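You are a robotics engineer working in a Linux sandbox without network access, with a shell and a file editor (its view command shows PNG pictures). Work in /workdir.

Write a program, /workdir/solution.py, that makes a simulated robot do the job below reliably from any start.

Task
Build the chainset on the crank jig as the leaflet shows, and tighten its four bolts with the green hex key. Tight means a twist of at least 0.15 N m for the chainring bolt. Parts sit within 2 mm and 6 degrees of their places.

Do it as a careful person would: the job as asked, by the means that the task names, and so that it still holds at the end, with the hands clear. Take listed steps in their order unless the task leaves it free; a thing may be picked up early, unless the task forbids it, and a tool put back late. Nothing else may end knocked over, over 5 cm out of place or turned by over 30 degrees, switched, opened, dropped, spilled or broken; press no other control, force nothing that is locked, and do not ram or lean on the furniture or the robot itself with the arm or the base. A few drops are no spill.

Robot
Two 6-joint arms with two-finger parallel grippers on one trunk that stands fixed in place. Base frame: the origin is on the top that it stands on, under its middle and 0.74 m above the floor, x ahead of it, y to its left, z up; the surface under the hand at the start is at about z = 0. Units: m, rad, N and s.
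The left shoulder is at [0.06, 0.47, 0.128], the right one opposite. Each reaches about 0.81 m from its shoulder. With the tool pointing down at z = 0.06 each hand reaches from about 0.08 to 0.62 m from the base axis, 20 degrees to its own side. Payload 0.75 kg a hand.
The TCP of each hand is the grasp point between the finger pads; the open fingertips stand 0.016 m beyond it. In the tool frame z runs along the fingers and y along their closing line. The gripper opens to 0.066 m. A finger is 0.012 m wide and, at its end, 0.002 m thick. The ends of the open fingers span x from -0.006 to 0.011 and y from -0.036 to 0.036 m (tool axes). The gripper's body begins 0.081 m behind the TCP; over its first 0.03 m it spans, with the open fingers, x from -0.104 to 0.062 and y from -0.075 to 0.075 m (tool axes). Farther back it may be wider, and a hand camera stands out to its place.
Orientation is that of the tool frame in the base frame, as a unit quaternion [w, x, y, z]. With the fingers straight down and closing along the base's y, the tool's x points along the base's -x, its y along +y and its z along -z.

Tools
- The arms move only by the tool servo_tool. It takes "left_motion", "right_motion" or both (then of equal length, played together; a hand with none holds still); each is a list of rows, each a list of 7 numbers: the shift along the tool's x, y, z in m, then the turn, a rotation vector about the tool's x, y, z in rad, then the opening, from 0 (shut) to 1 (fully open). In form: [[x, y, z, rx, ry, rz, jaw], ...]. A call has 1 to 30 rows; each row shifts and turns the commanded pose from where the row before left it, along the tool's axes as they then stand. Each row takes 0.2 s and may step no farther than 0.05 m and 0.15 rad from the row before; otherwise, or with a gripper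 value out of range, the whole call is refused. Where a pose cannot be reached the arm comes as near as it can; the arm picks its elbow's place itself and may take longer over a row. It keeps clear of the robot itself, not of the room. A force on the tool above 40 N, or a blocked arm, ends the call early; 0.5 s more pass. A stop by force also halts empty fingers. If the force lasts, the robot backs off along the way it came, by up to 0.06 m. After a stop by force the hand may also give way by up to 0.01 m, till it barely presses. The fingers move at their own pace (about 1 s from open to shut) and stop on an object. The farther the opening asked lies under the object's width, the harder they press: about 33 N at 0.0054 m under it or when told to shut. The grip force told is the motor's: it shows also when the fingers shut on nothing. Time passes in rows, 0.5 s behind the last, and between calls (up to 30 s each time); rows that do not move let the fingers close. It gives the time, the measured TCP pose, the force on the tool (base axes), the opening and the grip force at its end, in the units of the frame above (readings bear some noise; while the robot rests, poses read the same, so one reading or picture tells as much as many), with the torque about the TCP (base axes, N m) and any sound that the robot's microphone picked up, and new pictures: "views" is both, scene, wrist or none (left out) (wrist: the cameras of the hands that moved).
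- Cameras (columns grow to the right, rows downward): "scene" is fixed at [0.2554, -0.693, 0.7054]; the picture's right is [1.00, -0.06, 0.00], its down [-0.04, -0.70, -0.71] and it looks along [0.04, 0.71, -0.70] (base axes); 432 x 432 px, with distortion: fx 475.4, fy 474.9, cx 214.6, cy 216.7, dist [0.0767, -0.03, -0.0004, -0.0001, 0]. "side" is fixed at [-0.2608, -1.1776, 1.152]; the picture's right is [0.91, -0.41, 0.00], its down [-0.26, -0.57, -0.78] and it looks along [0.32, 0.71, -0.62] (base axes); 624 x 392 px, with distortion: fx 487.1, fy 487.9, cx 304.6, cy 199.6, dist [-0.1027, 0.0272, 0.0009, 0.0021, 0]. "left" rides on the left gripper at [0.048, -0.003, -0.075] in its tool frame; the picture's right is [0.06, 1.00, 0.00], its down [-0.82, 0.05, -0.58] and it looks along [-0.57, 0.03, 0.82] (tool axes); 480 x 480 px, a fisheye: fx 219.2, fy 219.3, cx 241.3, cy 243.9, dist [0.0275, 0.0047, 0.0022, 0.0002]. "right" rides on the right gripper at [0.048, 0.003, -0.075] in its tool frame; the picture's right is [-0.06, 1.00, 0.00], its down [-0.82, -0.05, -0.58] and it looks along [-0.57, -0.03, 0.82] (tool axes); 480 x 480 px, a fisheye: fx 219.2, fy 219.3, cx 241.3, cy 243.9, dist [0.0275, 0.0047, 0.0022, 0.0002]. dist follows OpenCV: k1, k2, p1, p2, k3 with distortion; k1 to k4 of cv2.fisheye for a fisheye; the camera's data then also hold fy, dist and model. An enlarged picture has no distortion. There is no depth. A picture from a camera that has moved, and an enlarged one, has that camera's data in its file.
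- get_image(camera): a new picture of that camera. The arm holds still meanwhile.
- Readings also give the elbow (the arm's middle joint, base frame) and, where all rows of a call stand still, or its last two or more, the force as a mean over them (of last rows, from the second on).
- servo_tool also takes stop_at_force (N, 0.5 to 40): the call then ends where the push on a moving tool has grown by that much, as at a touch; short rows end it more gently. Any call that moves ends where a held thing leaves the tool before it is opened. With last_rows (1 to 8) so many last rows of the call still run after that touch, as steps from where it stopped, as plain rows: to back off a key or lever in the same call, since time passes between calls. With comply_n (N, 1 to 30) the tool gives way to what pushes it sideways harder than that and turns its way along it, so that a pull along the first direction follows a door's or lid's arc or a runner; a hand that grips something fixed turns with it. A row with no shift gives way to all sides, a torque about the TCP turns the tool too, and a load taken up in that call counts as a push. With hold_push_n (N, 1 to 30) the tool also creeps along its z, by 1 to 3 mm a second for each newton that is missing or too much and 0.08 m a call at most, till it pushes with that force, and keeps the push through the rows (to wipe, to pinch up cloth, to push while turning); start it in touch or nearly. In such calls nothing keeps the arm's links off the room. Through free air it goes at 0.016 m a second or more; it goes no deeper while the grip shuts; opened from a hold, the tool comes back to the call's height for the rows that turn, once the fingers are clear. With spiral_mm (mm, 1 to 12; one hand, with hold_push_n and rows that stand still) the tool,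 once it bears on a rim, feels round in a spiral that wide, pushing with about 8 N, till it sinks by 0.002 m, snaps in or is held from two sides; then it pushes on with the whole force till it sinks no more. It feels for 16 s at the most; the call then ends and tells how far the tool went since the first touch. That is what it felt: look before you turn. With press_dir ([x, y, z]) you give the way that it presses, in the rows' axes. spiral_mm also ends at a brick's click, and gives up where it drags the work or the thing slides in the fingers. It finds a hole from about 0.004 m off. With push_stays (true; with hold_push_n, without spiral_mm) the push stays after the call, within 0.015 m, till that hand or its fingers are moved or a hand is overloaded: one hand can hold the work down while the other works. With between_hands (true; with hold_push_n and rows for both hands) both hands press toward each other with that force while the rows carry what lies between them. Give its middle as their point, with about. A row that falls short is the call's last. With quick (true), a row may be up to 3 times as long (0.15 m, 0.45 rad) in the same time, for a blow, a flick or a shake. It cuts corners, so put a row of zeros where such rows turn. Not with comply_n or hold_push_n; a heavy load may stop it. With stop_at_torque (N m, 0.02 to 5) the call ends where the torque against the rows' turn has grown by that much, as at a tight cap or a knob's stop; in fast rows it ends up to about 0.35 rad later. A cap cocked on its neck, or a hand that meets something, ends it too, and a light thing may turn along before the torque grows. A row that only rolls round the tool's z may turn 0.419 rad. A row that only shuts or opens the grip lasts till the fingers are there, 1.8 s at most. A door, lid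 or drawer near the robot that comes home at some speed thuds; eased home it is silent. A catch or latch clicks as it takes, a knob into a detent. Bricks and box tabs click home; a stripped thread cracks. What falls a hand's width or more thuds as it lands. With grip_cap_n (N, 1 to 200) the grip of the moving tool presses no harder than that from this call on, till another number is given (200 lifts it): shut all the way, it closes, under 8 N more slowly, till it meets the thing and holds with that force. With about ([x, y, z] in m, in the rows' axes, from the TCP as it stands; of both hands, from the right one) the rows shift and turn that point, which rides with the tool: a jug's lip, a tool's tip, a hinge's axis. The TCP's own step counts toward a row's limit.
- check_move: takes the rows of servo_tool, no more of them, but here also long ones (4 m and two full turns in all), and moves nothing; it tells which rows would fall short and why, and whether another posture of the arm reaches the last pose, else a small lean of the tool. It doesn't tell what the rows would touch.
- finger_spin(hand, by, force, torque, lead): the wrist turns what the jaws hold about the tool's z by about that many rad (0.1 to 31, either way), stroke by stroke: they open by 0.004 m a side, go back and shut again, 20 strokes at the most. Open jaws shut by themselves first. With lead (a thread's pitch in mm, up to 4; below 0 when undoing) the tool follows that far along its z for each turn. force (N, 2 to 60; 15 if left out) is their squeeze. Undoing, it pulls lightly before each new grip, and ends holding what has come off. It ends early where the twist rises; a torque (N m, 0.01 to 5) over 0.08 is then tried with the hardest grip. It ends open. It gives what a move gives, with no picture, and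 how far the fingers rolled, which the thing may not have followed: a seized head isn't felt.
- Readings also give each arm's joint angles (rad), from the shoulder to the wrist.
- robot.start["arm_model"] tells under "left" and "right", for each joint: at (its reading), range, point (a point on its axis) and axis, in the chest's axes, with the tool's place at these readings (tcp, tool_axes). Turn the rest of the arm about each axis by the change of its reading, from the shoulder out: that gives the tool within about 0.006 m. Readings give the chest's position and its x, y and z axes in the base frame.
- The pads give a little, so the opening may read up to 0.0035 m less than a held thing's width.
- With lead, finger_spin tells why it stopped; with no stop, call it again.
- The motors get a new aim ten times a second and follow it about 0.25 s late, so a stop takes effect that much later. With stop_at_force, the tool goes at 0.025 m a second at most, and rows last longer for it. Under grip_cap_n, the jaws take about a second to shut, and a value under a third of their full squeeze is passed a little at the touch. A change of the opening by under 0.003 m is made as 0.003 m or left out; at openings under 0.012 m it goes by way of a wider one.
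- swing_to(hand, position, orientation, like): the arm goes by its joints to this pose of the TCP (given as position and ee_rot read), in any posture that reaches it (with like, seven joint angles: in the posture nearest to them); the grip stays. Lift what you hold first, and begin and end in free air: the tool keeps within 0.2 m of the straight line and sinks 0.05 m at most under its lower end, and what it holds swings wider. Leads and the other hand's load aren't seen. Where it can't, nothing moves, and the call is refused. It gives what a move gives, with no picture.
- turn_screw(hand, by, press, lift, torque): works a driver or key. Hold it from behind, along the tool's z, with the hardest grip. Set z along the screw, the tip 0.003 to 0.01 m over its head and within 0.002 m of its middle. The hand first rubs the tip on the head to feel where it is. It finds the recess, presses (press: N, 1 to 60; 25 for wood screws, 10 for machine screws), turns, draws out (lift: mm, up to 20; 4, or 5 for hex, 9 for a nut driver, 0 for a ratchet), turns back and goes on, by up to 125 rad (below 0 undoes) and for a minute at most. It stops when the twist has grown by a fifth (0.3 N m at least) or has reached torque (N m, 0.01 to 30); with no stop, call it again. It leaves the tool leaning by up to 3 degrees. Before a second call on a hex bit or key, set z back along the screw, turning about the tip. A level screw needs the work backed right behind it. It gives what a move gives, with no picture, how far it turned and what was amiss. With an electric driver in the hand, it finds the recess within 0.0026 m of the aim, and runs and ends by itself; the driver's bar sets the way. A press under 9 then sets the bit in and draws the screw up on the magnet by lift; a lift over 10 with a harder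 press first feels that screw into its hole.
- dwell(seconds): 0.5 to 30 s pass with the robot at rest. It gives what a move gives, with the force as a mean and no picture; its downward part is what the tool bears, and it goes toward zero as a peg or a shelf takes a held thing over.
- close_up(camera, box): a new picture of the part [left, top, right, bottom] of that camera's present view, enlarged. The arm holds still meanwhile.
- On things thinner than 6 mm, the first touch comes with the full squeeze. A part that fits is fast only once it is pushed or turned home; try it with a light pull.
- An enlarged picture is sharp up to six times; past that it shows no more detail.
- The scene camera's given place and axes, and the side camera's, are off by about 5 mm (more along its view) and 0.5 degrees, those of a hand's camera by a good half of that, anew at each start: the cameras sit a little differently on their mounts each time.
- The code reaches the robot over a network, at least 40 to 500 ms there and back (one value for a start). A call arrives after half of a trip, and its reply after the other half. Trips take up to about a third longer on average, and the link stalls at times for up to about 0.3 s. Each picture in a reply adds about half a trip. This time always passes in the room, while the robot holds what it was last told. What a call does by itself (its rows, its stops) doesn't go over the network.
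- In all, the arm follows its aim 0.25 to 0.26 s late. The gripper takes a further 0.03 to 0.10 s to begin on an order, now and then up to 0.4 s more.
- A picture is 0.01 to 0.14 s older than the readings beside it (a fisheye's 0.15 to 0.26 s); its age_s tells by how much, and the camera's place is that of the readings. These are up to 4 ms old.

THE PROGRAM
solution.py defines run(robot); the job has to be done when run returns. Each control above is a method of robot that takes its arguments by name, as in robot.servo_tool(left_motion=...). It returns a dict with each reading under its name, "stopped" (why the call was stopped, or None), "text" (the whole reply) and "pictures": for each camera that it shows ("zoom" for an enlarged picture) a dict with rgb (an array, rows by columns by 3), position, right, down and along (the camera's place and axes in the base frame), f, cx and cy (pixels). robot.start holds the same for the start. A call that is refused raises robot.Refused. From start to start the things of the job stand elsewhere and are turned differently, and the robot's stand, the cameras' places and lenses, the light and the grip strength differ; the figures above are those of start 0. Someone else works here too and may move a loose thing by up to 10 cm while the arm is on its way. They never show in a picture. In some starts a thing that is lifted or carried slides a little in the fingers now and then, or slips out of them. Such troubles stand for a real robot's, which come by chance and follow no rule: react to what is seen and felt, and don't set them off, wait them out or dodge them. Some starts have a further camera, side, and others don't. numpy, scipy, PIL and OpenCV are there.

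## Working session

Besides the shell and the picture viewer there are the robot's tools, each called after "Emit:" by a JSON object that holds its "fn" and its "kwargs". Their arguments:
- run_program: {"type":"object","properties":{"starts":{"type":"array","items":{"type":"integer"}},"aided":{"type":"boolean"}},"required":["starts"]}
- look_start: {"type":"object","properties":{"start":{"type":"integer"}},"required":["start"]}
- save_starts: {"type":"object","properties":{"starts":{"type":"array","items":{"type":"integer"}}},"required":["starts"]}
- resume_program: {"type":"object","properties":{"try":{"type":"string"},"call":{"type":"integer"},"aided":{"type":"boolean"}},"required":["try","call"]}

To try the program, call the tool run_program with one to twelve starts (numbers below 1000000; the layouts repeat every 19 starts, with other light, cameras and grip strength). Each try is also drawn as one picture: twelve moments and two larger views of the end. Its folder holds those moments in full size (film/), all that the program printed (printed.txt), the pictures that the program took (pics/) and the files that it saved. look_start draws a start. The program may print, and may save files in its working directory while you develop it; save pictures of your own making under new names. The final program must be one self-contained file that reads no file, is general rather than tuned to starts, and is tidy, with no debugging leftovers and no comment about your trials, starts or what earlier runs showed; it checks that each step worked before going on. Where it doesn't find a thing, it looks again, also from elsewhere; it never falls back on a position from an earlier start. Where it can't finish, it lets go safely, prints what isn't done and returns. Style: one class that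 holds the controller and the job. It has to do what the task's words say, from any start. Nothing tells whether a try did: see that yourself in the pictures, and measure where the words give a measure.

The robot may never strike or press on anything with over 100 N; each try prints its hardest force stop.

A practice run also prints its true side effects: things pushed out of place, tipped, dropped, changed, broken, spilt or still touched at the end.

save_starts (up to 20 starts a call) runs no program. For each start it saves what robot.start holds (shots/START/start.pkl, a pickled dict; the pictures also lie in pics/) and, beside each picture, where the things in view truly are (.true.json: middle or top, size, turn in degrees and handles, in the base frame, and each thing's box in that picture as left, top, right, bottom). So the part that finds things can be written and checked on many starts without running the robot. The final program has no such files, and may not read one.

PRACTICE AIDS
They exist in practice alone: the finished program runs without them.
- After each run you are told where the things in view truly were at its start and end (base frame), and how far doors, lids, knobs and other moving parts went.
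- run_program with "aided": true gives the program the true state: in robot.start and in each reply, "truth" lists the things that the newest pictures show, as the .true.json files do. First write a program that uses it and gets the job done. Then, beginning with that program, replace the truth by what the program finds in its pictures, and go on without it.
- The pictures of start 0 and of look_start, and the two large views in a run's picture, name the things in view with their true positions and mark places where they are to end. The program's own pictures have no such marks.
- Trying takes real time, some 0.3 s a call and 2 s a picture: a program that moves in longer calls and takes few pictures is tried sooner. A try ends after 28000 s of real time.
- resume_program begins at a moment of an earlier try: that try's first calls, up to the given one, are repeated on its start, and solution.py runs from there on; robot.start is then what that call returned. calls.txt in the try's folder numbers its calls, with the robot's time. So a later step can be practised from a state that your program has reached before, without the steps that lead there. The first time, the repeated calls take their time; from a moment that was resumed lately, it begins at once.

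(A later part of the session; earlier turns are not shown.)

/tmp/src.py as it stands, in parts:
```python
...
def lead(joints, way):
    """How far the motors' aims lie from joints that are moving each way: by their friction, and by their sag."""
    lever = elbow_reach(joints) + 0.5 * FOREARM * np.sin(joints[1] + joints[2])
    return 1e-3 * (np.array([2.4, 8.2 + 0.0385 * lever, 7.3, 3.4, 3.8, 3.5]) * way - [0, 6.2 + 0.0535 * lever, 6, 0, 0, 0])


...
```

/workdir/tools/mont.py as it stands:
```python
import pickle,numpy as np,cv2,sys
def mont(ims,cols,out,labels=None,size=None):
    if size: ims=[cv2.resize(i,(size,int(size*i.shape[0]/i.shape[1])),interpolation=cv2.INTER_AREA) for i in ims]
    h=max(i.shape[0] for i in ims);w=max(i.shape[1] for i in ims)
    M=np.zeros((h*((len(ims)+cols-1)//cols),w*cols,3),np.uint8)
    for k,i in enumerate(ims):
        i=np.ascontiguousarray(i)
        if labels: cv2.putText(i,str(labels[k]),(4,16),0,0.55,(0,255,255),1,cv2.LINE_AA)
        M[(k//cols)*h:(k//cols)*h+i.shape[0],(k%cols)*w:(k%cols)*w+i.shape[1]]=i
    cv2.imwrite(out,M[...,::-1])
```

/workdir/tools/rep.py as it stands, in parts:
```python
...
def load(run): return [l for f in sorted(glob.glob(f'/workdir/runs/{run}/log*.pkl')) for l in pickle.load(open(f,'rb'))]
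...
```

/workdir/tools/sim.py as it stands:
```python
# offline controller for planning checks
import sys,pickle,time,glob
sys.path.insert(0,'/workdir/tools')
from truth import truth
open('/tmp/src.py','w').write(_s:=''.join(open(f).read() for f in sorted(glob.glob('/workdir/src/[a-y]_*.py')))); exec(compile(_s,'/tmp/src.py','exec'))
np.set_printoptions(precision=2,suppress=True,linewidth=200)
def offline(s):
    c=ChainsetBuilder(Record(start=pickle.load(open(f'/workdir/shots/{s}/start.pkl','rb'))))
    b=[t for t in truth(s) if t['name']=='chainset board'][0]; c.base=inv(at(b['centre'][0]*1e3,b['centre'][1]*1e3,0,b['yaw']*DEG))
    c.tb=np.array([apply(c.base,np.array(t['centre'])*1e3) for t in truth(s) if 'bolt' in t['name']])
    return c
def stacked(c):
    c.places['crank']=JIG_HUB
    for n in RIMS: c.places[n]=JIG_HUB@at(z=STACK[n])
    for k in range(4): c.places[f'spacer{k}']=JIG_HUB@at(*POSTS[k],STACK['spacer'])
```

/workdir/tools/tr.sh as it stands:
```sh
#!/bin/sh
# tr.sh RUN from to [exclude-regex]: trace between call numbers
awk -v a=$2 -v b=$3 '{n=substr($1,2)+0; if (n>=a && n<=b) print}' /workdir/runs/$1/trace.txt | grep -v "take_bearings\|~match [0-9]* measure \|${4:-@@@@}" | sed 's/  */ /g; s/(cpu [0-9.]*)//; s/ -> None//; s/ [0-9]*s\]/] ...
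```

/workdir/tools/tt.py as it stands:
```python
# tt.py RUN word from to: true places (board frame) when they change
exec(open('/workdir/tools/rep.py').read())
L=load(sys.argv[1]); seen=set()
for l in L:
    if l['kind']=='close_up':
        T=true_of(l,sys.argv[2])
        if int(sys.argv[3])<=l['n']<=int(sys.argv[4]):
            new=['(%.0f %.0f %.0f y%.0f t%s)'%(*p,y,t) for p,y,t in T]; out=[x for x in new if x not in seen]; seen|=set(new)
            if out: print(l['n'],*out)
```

```bash
cd /workdir && cat > /tmp/t.py <<'EOF'
exec(open('/workdir/tools/rep.py').read())
D=pickle.load(open('/tmp/steers.pkl','rb'))
for S in D.values():
    for l in S:
        l['way']=np.sign((l['aim']-l['droop']-l['goal']-lead(l['goal'],np.zeros(6))).round(4)); l['o']=l['aim']-l['q']-lead(l['goal'],l['way'])
def run(gd,gb,clip,learn_sink=True):
    E=[]
    for (s,side),S in D.items():
        d=np.zeros(6); b=np.zeros(6)
        for l in S:
            if s==6 and l['n']>300 or s==0 and l['n']>545: break
            r=l['o']-d-b*l['way']; sk='sink<pinch' in l['stack']
            if 'settle' in l['stack'] or sk: E.append(np.where(l['way']!=0,r,np.nan))
            if l['free'] or sk and learn_sink:
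                r=np.clip(r,-clip,clip); d+=gd*r*abs(l['way']); b+=gb*r*l['way']
    return np.nanmean(np.abs(E),0)*1e3*1.25
for a in ((.35,0,.02,False),(.35,0,.02),(.2,0,.02),(.1,0,.02),(.35,.1,.02),(.2,.1,.02),(.1,.1,.02),(.2,.05,.02),(.2,.2,.02),(.2,.1,.008),(.1,.05,.008),(.05,.05,.008),(.15,.15,.005)): print(a,run(*a))
# dependence on the step's size
for j in range(6):
    X=np.array([(abs(l['goal']-l['q0'])[j],(l['q']-l['goal'])[j]*l['way'][j]) for (s,_),S in D.items() for l in S if 'settle' in l['stack'] and l['way'][j] and l['n']<(300 if s==6 else 545)])*1e3
    print(j,*['[%d-%d] %d: %+.1f±%.1f'%(a,b,m.sum(),X[m,1].mean(),X[m,1].std()) for a,b in ((0,3),(3,6),(6,12),(12,25),(25,200)) if (m:=(X[:,0]>=a)&(X[:,0]<b)).any()])
EOF
python3 /tmp/t.py
```

```text
(0.35, 0, 0.02, False) [1.73 3.88 4.77 3.18 4.09 3.66]
(0.35, 0, 0.02) [1.73 3.69 4.77 3.18 4.09 3.66]
(0.2, 0, 0.02) [1.92 3.9  4.89 3.29 4.14 3.73]
(0.1, 0, 0.02) [2.09 4.21 5.26 3.6  4.3  3.83]
(0.35, 0.1, 0.02) [1.75 3.36 4.52 3.02 4.06 3.69]
(0.2, 0.1, 0.02) [1.79 3.64 4.66 3.16 4.09 3.74]
(0.1, 0.1, 0.02) [1.88 3.99 5.05 3.51 4.16 3.83]
(0.2, 0.05, 0.02) [1.81 3.65 4.64 3.14 4.1  3.71]
(0.2, 0.2, 0.02) [1.76 3.68 4.74 3.23 4.13 3.86]
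(0.2, 0.1, 0.008) [1.79 3.78 4.68 3.25 4.1  3.81]
(0.1, 0.05, 0.008) [1.92 4.16 5.15 3.65 4.15 3.83]
(0.05, 0.05, 0.008) [2.03 4.62 5.59 4.08 4.27 3.9 ]
(0.15, 0.15, 0.005) [1.85 4.15 5.05 3.59 4.15 3.93]
0 [0-3] 61: +0.1±1.3 [3-6] 33: -1.2±2.0 [6-12] 12: -1.8±1.3 [12-25] 6: -0.6±1.5
1 [0-3] 29: -0.1±2.5 [3-6] 36: +1.6±3.2 [6-12] 52: +1.3±4.1 [12-25] 24: +1.9±3.3 [25-200] 7: +0.4±3.7
2 [0-3] 12: +2.2±3.7 [3-6] 46: +1.6±4.4 [6-12] 69: +1.2±4.9 [12-25] 37: -1.8±4.3 [25-200] 8: -0.5±4.8
3 [0-3] 86: +1.7±2.8 [3-6] 60: +1.1±3.1 [6-12] 35: -0.4±3.0 [12-25] 11: -1.1±2.8 [25-200] 11: -2.2±3.0
4 [0-3] 29: +0.9±3.0 [3-6] 63: +1.6±3.9 [6-12] 52: +0.3±4.4 [12-25] 48: -0.6±4.0 [25-200] 48: -1.3±3.9
5 [0-3] 102: +0.9±3.3 [3-6] 96: +1.4±3.4 [6-12] 39: -0.6±2.9 [12-25] 14: -2.5±4.7 [25-200] 19: -2.0±4.0
```

```bash
cd /workdir && X="measure \|jaw\|travel\|approach\|~match"; tools/tr.sh 022_start1 252 286 "$X"; echo; tools/tr.sh 022_start2 199 262 "$X"; python3 tools/tt.py 022_start2 spacer 195 265
```

```text
[252] grip small [ 1.92 51.82 10.59 -20.04 178.11 -0.51]
[252] check_load left <-223.6 -95.6 48.2 y0 t0.6> -> <-223.8 -96.0 48.6 y0 t0.1> 
[252] >fit_on left ((<-35.0 -75.0 69.0 y0 t0.0> 0.00))
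[254] grip small [ 1.83 51.68 10.43 -20.32 178.23 -0.33]
[254] check_load left <-35.0 -75.0 71.0 y0 t0.0> -> <-37.0 -76.0 82.8 y0 t0.7> 
[256] grip small [ -0.16 51.59 12. -14.99 176.47 1.46]
[256] check_load left <-35.0 -75.0 71.0 y0 t0.0> -> <-32.5 -74.1 73.2 y4 t2.3> 
[256] >thread left <-35.0 -75.0 71.0 y0 t0.0> 1.00 0.01
[257] settle left True 1 [0.74 0.14 2.43]
[259] sink left 2 [ 0.75 -0.65 1.64] F (-2.00 3.80 4.20)
[260] grip small [ 0.04 51.58 10.13 -14.74 176.25 -1.47]
[260] check_load left <-35.0 -75.0 71.0 y0 t0.0> True -> <-34.5 -75.6 69.7 y-0 t1.7> 
[262] grip small [ 0.5 51.56 8.36 -14.13 176.38 -4.21]
[262] check_load left <-35.0 -75.0 71.0 y0 t0.0> True -> <-34.9 -75.4 71.3 y0 t3.6> 
[264] grip small [ 0.37 51.6 8.34 -14.31 176.03 -4.3 ]
[264] check_load left <-35.0 -75.0 71.0 y0 t0.0> True -> <-34.5 -75.7 71.3 y0 t3.8> 
[265] =thread False
[267] grip small [ 0.28 51.57 8.53 -14.37 176.16 -4.13]
[267] check_load left <-35.0 -75.0 71.0 y0 t0.0> -> <-33.7 -74.8 83.5 y-0 t0.2> 
[269] grip small [ 0.28 51.61 8.55 -14.33 176.26 -3.95]
[269] check_load left <-35.0 -75.0 71.0 y0 t0.0> -> <-34.6 -74.7 76.3 y-0 t0.2> 
[269] >thread left <-35.0 -75.0 71.0 y0 t0.0> 1.00 0.01
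[270] settle left True 1 [0.14 0.62 3.92]
[272] sink left 2 [-0.69 0.12 3.85] F (-2.00 2.00 7.30)
[273] grip small [ 0.52 51.49 5.89 -14.08 175.58 -8.17]
[273] check_load left <-35.0 -75.0 71.0 y0 t0.0> True -> <-36.0 -74.9 72.7 y0 t2.4> 
[275] grip small [ 0.76 51.47 5.24 -13.76 175.94 -9.01]
[275] check_load left <-35.0 -75.0 71.0 y0 t0.0> True -> <-35.1 -75.1 71.0 y0 t3.3> 
[277] grip small [ 0.71 51.49 6.05 -13.78 175.85 -7.76]
[277] check_load left <-35.0 -75.0 71.0 y0 t0.0> True -> <-34.7 -75.4 70.3 y0 t2.3> 
[278] =thread False
[280] grip small [ 0.57 51.54 6.18 -13.96 175.76 -7.51]
[280] check_load left <-35.0 -75.0 71.0 y0 t0.0> -> <-34.6 -74.9 83.6 y-0 t0.4> 
[282] grip small [ 0.58 51.55 6.29 -13.97 175.8 -7.53]
[282] check_load left <-35.0 -75.0 71.0 y0 t0.0> -> <-35.6 -74.2 74.9 y-0 t0.1> 
[282] >thread left <-35.0 -75.0 71.0 y0 t0.0> 1.00 0.01
[284] settle left True 2 [ 0.29 -0.09 3.31]
[286] sink left 2 [ 0.05 -0.1 3.32] F (-0.90 4.40 4.70)

[200] grip big [ 3.53 -66.58 12.37 -177.23 31.34 -0.54]
[200] check_load right <-35.0 -75.0 71.0 y0 t0.0> -> <-32.7 -75.7 79.9 y-0 t1.0> 
[202] grip big [ 3.5 -66.54 12.46 177.23 -31.32 0.33]
[202] check_load right <-35.0 -75.0 71.0 y0 t0.0> -> <-35.9 -74.0 77.6 y0 t0.3> 
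[202] >thread right <-35.0 -75.0 71.0 y0 t0.0> 1.80 0.01
[207] settle right False 5 [-0.49 -0.23 3.38]
[209] sink right 2 [ 0.08 -0.46 2.28] F (-0.90 -2.40 3.60)
[210] grip big [ 7.16 -66.65 8.5 -173.86 30.39 -1.88]
[210] check_load right <-35.0 -75.0 71.0 y0 t0.0> True -> <-31.2 -76.6 72.9 y-0 t3.6> 
[211] =thread False
[213] grip big [ 7.27 -66.62 8.47 -173.75 30.35 -2. ]
[213] check_load right <-35.0 -75.0 71.0 y0 t0.0> -> <-33.9 -75.8 82.2 y-0 t0.4> 
[215] grip big [ 7.25 -66.58 8.37 -173.83 30.37 -2.07]
[215] check_load right <-35.0 -75.0 71.0 y0 t0.0> -> <-34.2 -74.1 73.7 y-0 t0.4> 
[215] >thread right <-35.0 -75.0 71.0 y0 t0.0> 1.80 0.01
[217] settle right True 2 [0.3 0.04 2.22]
[218] sink right 1 [ 0.42 -0.35 1.31] F (-1.70 -5.10 2.50)
[219] grip big [ 7.91 -66.25 3.23 -169.54 29. -3.9 ]
[219] check_load right <-35.0 -75.0 71.0 y0 t0.0> True -> <-33.9 -75.8 73.0 y-0 t4.1> 
[221] grip big [ 8.77 -66.15 1.75 -168.37 27.9 -5.83]
[221] check_load right <-35.0 -75.0 71.0 y0 t0.0> True -> <-34.2 -74.9 74.0 y-1 t6.6> 
[223] grip big [ 8.85 -66.11 1.51 -168.6 27.73 -2.79]
[223] check_load right <-35.0 -75.0 71.0 y0 t0.0> True -> <-33.6 -76.3 74.0 y-1 t5.5> 
[224] =thread False
[226] grip big [ 8.93 -66.21 1.77 -168.58 27.67 -2.67]
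[226] check_load right <-35.0 -75.0 71.0 y0 t0.0> -> <-35.0 -75.3 85.0 y0 t0.2> 
[228] grip big [ 8.9 -66.12 1.72 -168.64 27.67 -2.64]
[228] check_load right <-35.0 -75.0 71.0 y0 t0.0> -> <-34.7 -74.3 76.7 y0 t0.1> 
[228] >thread right <-35.0 -75.0 71.0 y0 t0.0> 1.80 0.01
[233] settle right False 5 [ 0.35 -0.35 4.53]
[235] sink right 2 [ 1.61 -1.37 2.02] F (-2.10 -5.00 4.50)
[236] grip big [ 9.4 -65.62 -2.06 -165.55 26.76 -3.67]
[236] check_load right <-35.0 -75.0 71.0 y0 t0.0> True -> <-33.1 -76.1 72.0 y-0 t2.8> 
[238] grip big [ 8.91 -65.57 -2.35 -165.36 27.38 -2.55]
[238] check_load right <-35.0 -75.0 71.0 y0 t0.0> True -> <-34.9 -75.0 67.6 y0 t3.6> 
[240] grip big [ 8.52 -65.62 -2.09 -165.75 27.95 -1.38]
[240] check_load right <-35.0 -75.0 71.0 y0 t0.0> True -> <-35.1 -75.1 69.9 y0 t2.8> 
[241] =thread False
[243] grip big [ 8.55 -65.68 -1.83 -165.77 27.81 -1.06]
[243] check_load right <-35.0 -75.0 71.0 y0 t0.0> -> <-34.9 -75.4 84.2 y-0 t0.4> 
[245] grip big [ 8.53 -65.61 -1.89 -165.81 27.78 -1.05]
[245] check_load right <-35.0 -75.0 71.0 y0 t0.0> -> <-35.1 -74.8 75.6 y0 t0.2> 
[245] >thread right <-35.0 -75.0 71.0 y0 t0.0> 1.80 0.01
[245] settle right True 0 [-0.08 0.23 4.61]
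[246] sink right 1 [ 0.4 -0.01 -0.57] F (-1.70 -3.30 1.40)
[247] grip big [ 8.56 -64.82 -5.75 -163.19 27.21 2.55]
[247] check_load right <-35.0 -75.0 71.0 y0 t0.0> True -> <-35.0 -75.0 69.9 y0 t4.4> 
[249] grip big [ 8.34 -64.71 -6.4 -162.88 27.27 4.44]
[249] check_load right <-35.0 -75.0 71.0 y0 t0.0> True -> <-34.8 -75.0 69.1 y0 t5.0> 
[251] grip big [ 8.04 -64.75 -6.11 -162.98 27.52 5.26]
[251] check_load right <-35.0 -75.0 71.0 y0 t0.0> True -> <-35.2 -74.7 72.3 y0 t5.4> 
[252] =thread False
[254] grip big [ 7.68 -64.83 -6.01 -162.99 27.85 5.4 ]
[254] check_load right <-35.0 -75.0 71.0 y0 t0.0> -> <-35.6 -75.2 83.8 y0 t0.3> 
[256] grip big [ 7.57 -64.88 -5.93 -162.95 27.97 5.5 ]
[256] check_load right <-35.0 -75.0 71.0 y0 t0.0> -> <-36.0 -74.8 79.8 y0 t0.0> 
[256] >thread right <-35.0 -75.0 71.0 y0 t0.0> 1.80 0.01
[257] settle right True 1 [-0.51 0.45 4.37]
[258] sink right 1 [ 0.29 0.23 -1. ] F (-0.50 -0.50 -0.20)
[259] grip big [ 7.45 -64.84 -6.11 -162.84 28.15 5.47]
[259] check_load right <-35.0 -75.0 71.0 y0 t0.0> True -> <-34.5 -75.0 65.7 y0 t0.6> 
[259] =thread True
[260] >let_go right
198 (195 -60 23 y0 t0) (232 -60 23 y0 t0) (268 -59 23 y0 t0) (304 -60 23 y0 t0)
251 (196 -60 23 y0 t0)
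```

```bash
cd /workdir && X="measure \|jaw\|travel\|approach\|measure_grip"; tools/tr.sh 022_start3 268 320 "$X" | sed 's/check_load right <[^>]*>/cl/'; python3 tools/tt.py 022_start3 bolt 268 360;  X="$X\|~match"; tools/tr.sh 022_start2 366 412 "$X"| sed 's/check_load [a-z]* <[^>]*>/cl/'
```

```text
[271] identify right pic271 bolt0 [215.41 -95.65 18.43] 7.50 -> (<219.2 -85.0 18.9 y-110 t89.9> 0.53) 
[273] identify right pic273 bolt0 [215.38 -95.35 18.91] 1.75 -> (<219.2 -85.0 19.1 y-110 t90.4> 0.48) 
[276] settle right True 2 [-3.06 1.23 9.12]
[278] sink right 2 [ 0.84 -1.57 0.06] F (-0.20 -0.30 -1.90)
[281] grip bolt0 [ 17.27 0.05 14.83 -0.21 -92.31 -0.38]
[281] cl -> <219.6 -86.5 42.9 y-110 t88.0> 
[281] =start_bolt False
[281] >start_bolt bolt0
[281] >fit_on right ((<-8.1 -48.1 69.0 y0 t0.0> 0) ..36)
[283] grip bolt0 [ 17.34 0.02 14.44 0.1 -90.3 -0.35]
[283] cl -> <-6.5 -43.6 81.4 y-141 t1.7> 
[286] stand_by left True [-142.12 -86.93 130.44]
[287] grip bolt0 [ 18.2 0.06 12.05 0.85 -86.37 -1.26]
[288] ~match 288 watch_load bolt0 score 0.52 n 189 strain 2.33 [-3.77 -0.98 5.7 -0.15 -5.98 1.06]
[288] cl -> <-7.4 -44.5 72.3 y-142 t1.9> 
[288] >thread right <-8.1 -48.1 71.0 y-140 t0.0> 1.00 0.01
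[293] settle right False 5 [-0.58 0.3 3.26]
[295] sink right 2 [-1.83 0.21 4.22] F (-1.90 -2.10 6.40)
[296] grip bolt0 [ 16.97 0.06 14.92 1.03 -91.81 -1.09]
[297] ~match 297 watch_load bolt0 score 0.50 n 210 strain 2.15 [-3.62 -1.06 5.89 -0.65 -1.59 0.91]
[297] cl True -> <-12.0 -50.2 72.5 y-141 t1.1> 
[298] =thread False
[300] grip bolt0 [ 17.65 0.02 13.79 0.08 -92.37 -1.14]
[301] ~match 301 watch_load bolt0 score 0.57 n 207 strain 2.38 [-3.1 -1.13 5.83 -0.93 0.57 1.09]
[301] cl -> <-7.8 -47.1 86.6 y-139 t1.9> 
[303] grip bolt0 [ 18.17 0.06 12.31 -0.38 -87.41 -0.14]
[304] ~match 304 watch_load bolt0 score 0.54 n 210 strain 2.59 [-4.42 -1.31 7.06 0.09 -5.08 1.22]
[304] cl -> <-7.0 -48.5 75.9 y-140 t1.1> 
[304] >thread right <-8.1 -48.1 71.0 y-140 t0.0> 1.00 0.01
[309] settle right False 5 [-0.32 0.44 3.75]
[311] sink right 2 [0.25 0.58 2.2 ] F (-1.60 -4.20 5.30)
[312] grip bolt0 [ 17.13 0.05 14.63 0.01 -90.81 -0.04]
[313] ~match 313 watch_load bolt0 score 0.50 n 210 strain 2.29 [-3.57 -1.09 5.66 -0.25 -3.39 0.85]
[313] cl True -> <-9.8 -49.4 70.2 y-141 t2.6> 
[315] grip bolt0 [ 16.14 0.06 16.86 0.05 -95.3 0.36]
[316] ~match 316 watch_load bolt0 score 0.52 n 210 strain 1.75 [-2.81 -0.99 4.25 0.45 0.58 1.16]
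[316] cl True -> <-10.4 -49.7 70.7 y-140 t2.5> 
[318] grip bolt0 [ 15.68 0.05 17.66 0.55 -95.57 0.13]
[319] ~match 319 watch_load bolt0 score 0.51 n 210 strain 1.71 [-2.31 -0.91 3.5 0.47 0.81 1.13]
[319] cl True -> <-10.7 -50.0 71.0 y-141 t2.5> 
[320] =thread False
271 (337 73 18 y135 t90) (61 -146 18 y98 t90) (215 -94 18 y158 t89) (344 -115 18 y-145 t89)
281 (216 -95 44 y158 t89)
283 (-7 -43 90 y54 t2)
287 (-8 -44 82 y54 t0)
296 (-11 -48 80 y55 t1)
300 (-8 -47 95 y55 t3)
303 (-8 -48 85 y54 t1)
312 (-9 -48 78 y55 t0)
315 (338 73 18 y135 t90) (62 -147 18 y98 t90) (-8 -48 78 y56 t0) (345 -115 18 y-145 t89)
322 (-7 -48 94 y58 t4)
325 (-6 -48 85 y58 t2)
332 (-8 -47 78 y57 t1)
335 (-8 -47 78 y57 t0)
338 (-8 -48 78 y57 t0)
342 (-6 -47 93 y58 t4)
345 (-5 -49 83 y57 t2)
351 (-8 -48 78 y56 t1)
[371] settle left True 1 [2.52 1.73 9.35]
[372] sink left 1 [-0.2 0.25 0.18] F (-1.00 1.80 0.80)
[375] grip small [ 2.49 51.77 12.35 -20.71 178.01 0.18]
[375] cl -> <-225.2 -96.0 48.9 y-1 t0.4> 
[375] >fit_on left ((<-35.0 -75.0 69.0 y0 t0.0> 0.00))
[377] grip small [ -1.41 51.5 12.71 -18.66 177.73 5.29]
[377] cl -> <-32.5 -75.1 80.5 y1 t3.5> 
[377] >recover
[380] >lay_down left ((<-225.0 -96.0 24.0 y0 t0.0> 0))
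[382] grip small [ -1.26 51.64 12.7 -18.43 177.36 5.29]
[382] cl -> <-224.2 -94.5 39.3 y0 t0.8> 
[384] sink left 1 [ 0.87 -0.88 0.3 ] F (-1.70 3.00 -0.90)
[384] >let_go left
[387] plan small ((<-35.0 -75.0 69.0 y0 t0.0> 0.00)) inf -> pick(left small cost 0.62 w13 gap5.0 tool<-209.5 -147.0 36.6 y-167 t180.0>) 
[387] >take pick(left small cost 0.62 w13 gap5.0 tool<-209.5 -147.0 36.6 y-167 t180.0>)
[393] settle left True 1 [2.39 1.29 8.62]
[394] sink left 1 [ 0.03 0.25 -0.41] F (-0.50 1.00 1.30)
[397] grip small [ 2.93 51.8 11.82 -21.29 178.63 0.41]
[397] cl -> <-223.2 -97.0 47.1 y-1 t0.2> 
[397] >fit_on left ((<-35.0 -75.0 69.0 y0 t0.0> 0.00))
[399] grip small [ 2.88 51.77 11.72 -21.43 178.6 0.41]
[399] cl -> <-35.2 -75.6 81.6 y-0 t0.6> 
[401] grip small [ 2.89 51.78 11.78 21.47 -178.71 -0.51]
[401] cl -> <-34.1 -73.2 74.9 y0 t0.1> 
[401] >thread left <-35.0 -75.0 71.0 y0 t0.0> 1.00 0.01
[404] settle left True 3 [ 0.52 -0.06 3.57]
[406] sink left 2 [0.28 0.04 2.87] F (0.20 1.50 4.00)
[407] grip small [ 2.82 51.72 11.25 -21.55 177.94 -0.53]
[407] cl True -> <-34.9 -75.2 69.7 y-0 t0.5> 
[409] grip small [ 2.81 51.62 5.95 -21.66 177.73 -8.58]
[409] cl True -> <-35.2 -75.7 73.4 y-0 t5.8> 
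[411] grip small [ 2.64 51.61 5.79 -22.04 177.93 -8.82]
[411] cl True -> <-34.8 -75.6 73.7 y-0 t6.1> 
[412] =thread False
```

```bash
cd /workdir && python3 tools/ov.py 022_start3 303 304 315 316; grep "^\[30[34] \|^\[31[2356] " runs/022_start3/trace.txt | grep match | sed 's/  */ /g'
```

```text
[303 515s] ~match 303 measure_grip bolt0 score 0.48 n 102 strain 2.59 [ 0.88 0.11 -1.78 -0.02 4.39 -0.75]
[303 515s] ~match 303 measure_grip bolt0 score 0.50 n 108 strain 1.18 [ 1.04 -0.02 -2.03 -3.52 4.65 -0.73]
[303 515s] ~match 303 take_bearings 13 score 0.49 n 287 strain 0.97 [-0.13 -0.3 0.59 0.02 0.09 0.07]
[304 515s] ~match 304 take_bearings 13 score 0.60 n 958 strain 2.11 [ 0.18 1.27 0.58 0.37 0.01 -0.08]
[304 515s] ~match 304 watch_load bolt0 score 0.54 n 210 strain 2.59 [-4.42 -1.31 7.06 0.09 -5.08 1.22]
[312 525s] ~match 312 measure_grip bolt0 score 0.64 n 55 strain 1.13 [-0.64 0.07 0.32 0.11 1.67 -0.9 ]
[312 525s] ~match 312 measure_grip bolt0 score 0.64 n 52 strain 0.41 [-0.71 0.07 0.46 0.36 1.99 -0.82]
[312 525s] ~match 312 take_bearings 13 score 0.45 n 377 strain 0.56 [-0.33 -0.02 -0.44 -0.08 -0.09 0.22]
[313 525s] ~match 313 take_bearings 13 score 0.61 n 946 strain 1.61 [-0.59 -0.9 0.32 -0.23 0.19 -0.07]
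[313 525s] ~match 313 watch_load bolt0 score 0.50 n 210 strain 2.29 [-3.57 -1.09 5.66 -0.25 -3.39 0.85]
[315 533s] ~match 315 measure_grip bolt0 score 0.57 n 40 strain 0.70 [-0.32 0.12 -0.01 0.05 -1.11 -0.56]
[315 533s] ~match 315 measure_grip bolt0 score 0.58 n 39 strain 0.68 [-1.29 0.07 1.66 -0.02 -2.51 -0.81]
[315 533s] ~match 315 take_bearings 13 score 0.47 n 352 strain 0.46 [-0.42 0.26 -0.45 0.04 0. 0.1 ]
[316 533s] ~match 316 take_bearings 13 score 0.61 n 969 strain 0.29 [-0.07 -0.06 0.11 0.02 0. 0.06]
[316 533s] ~match 316 watch_load bolt0 score 0.52 n 210 strain 1.75 [-2.81 -0.99 4.25 0.45 0.58 1.16]
```

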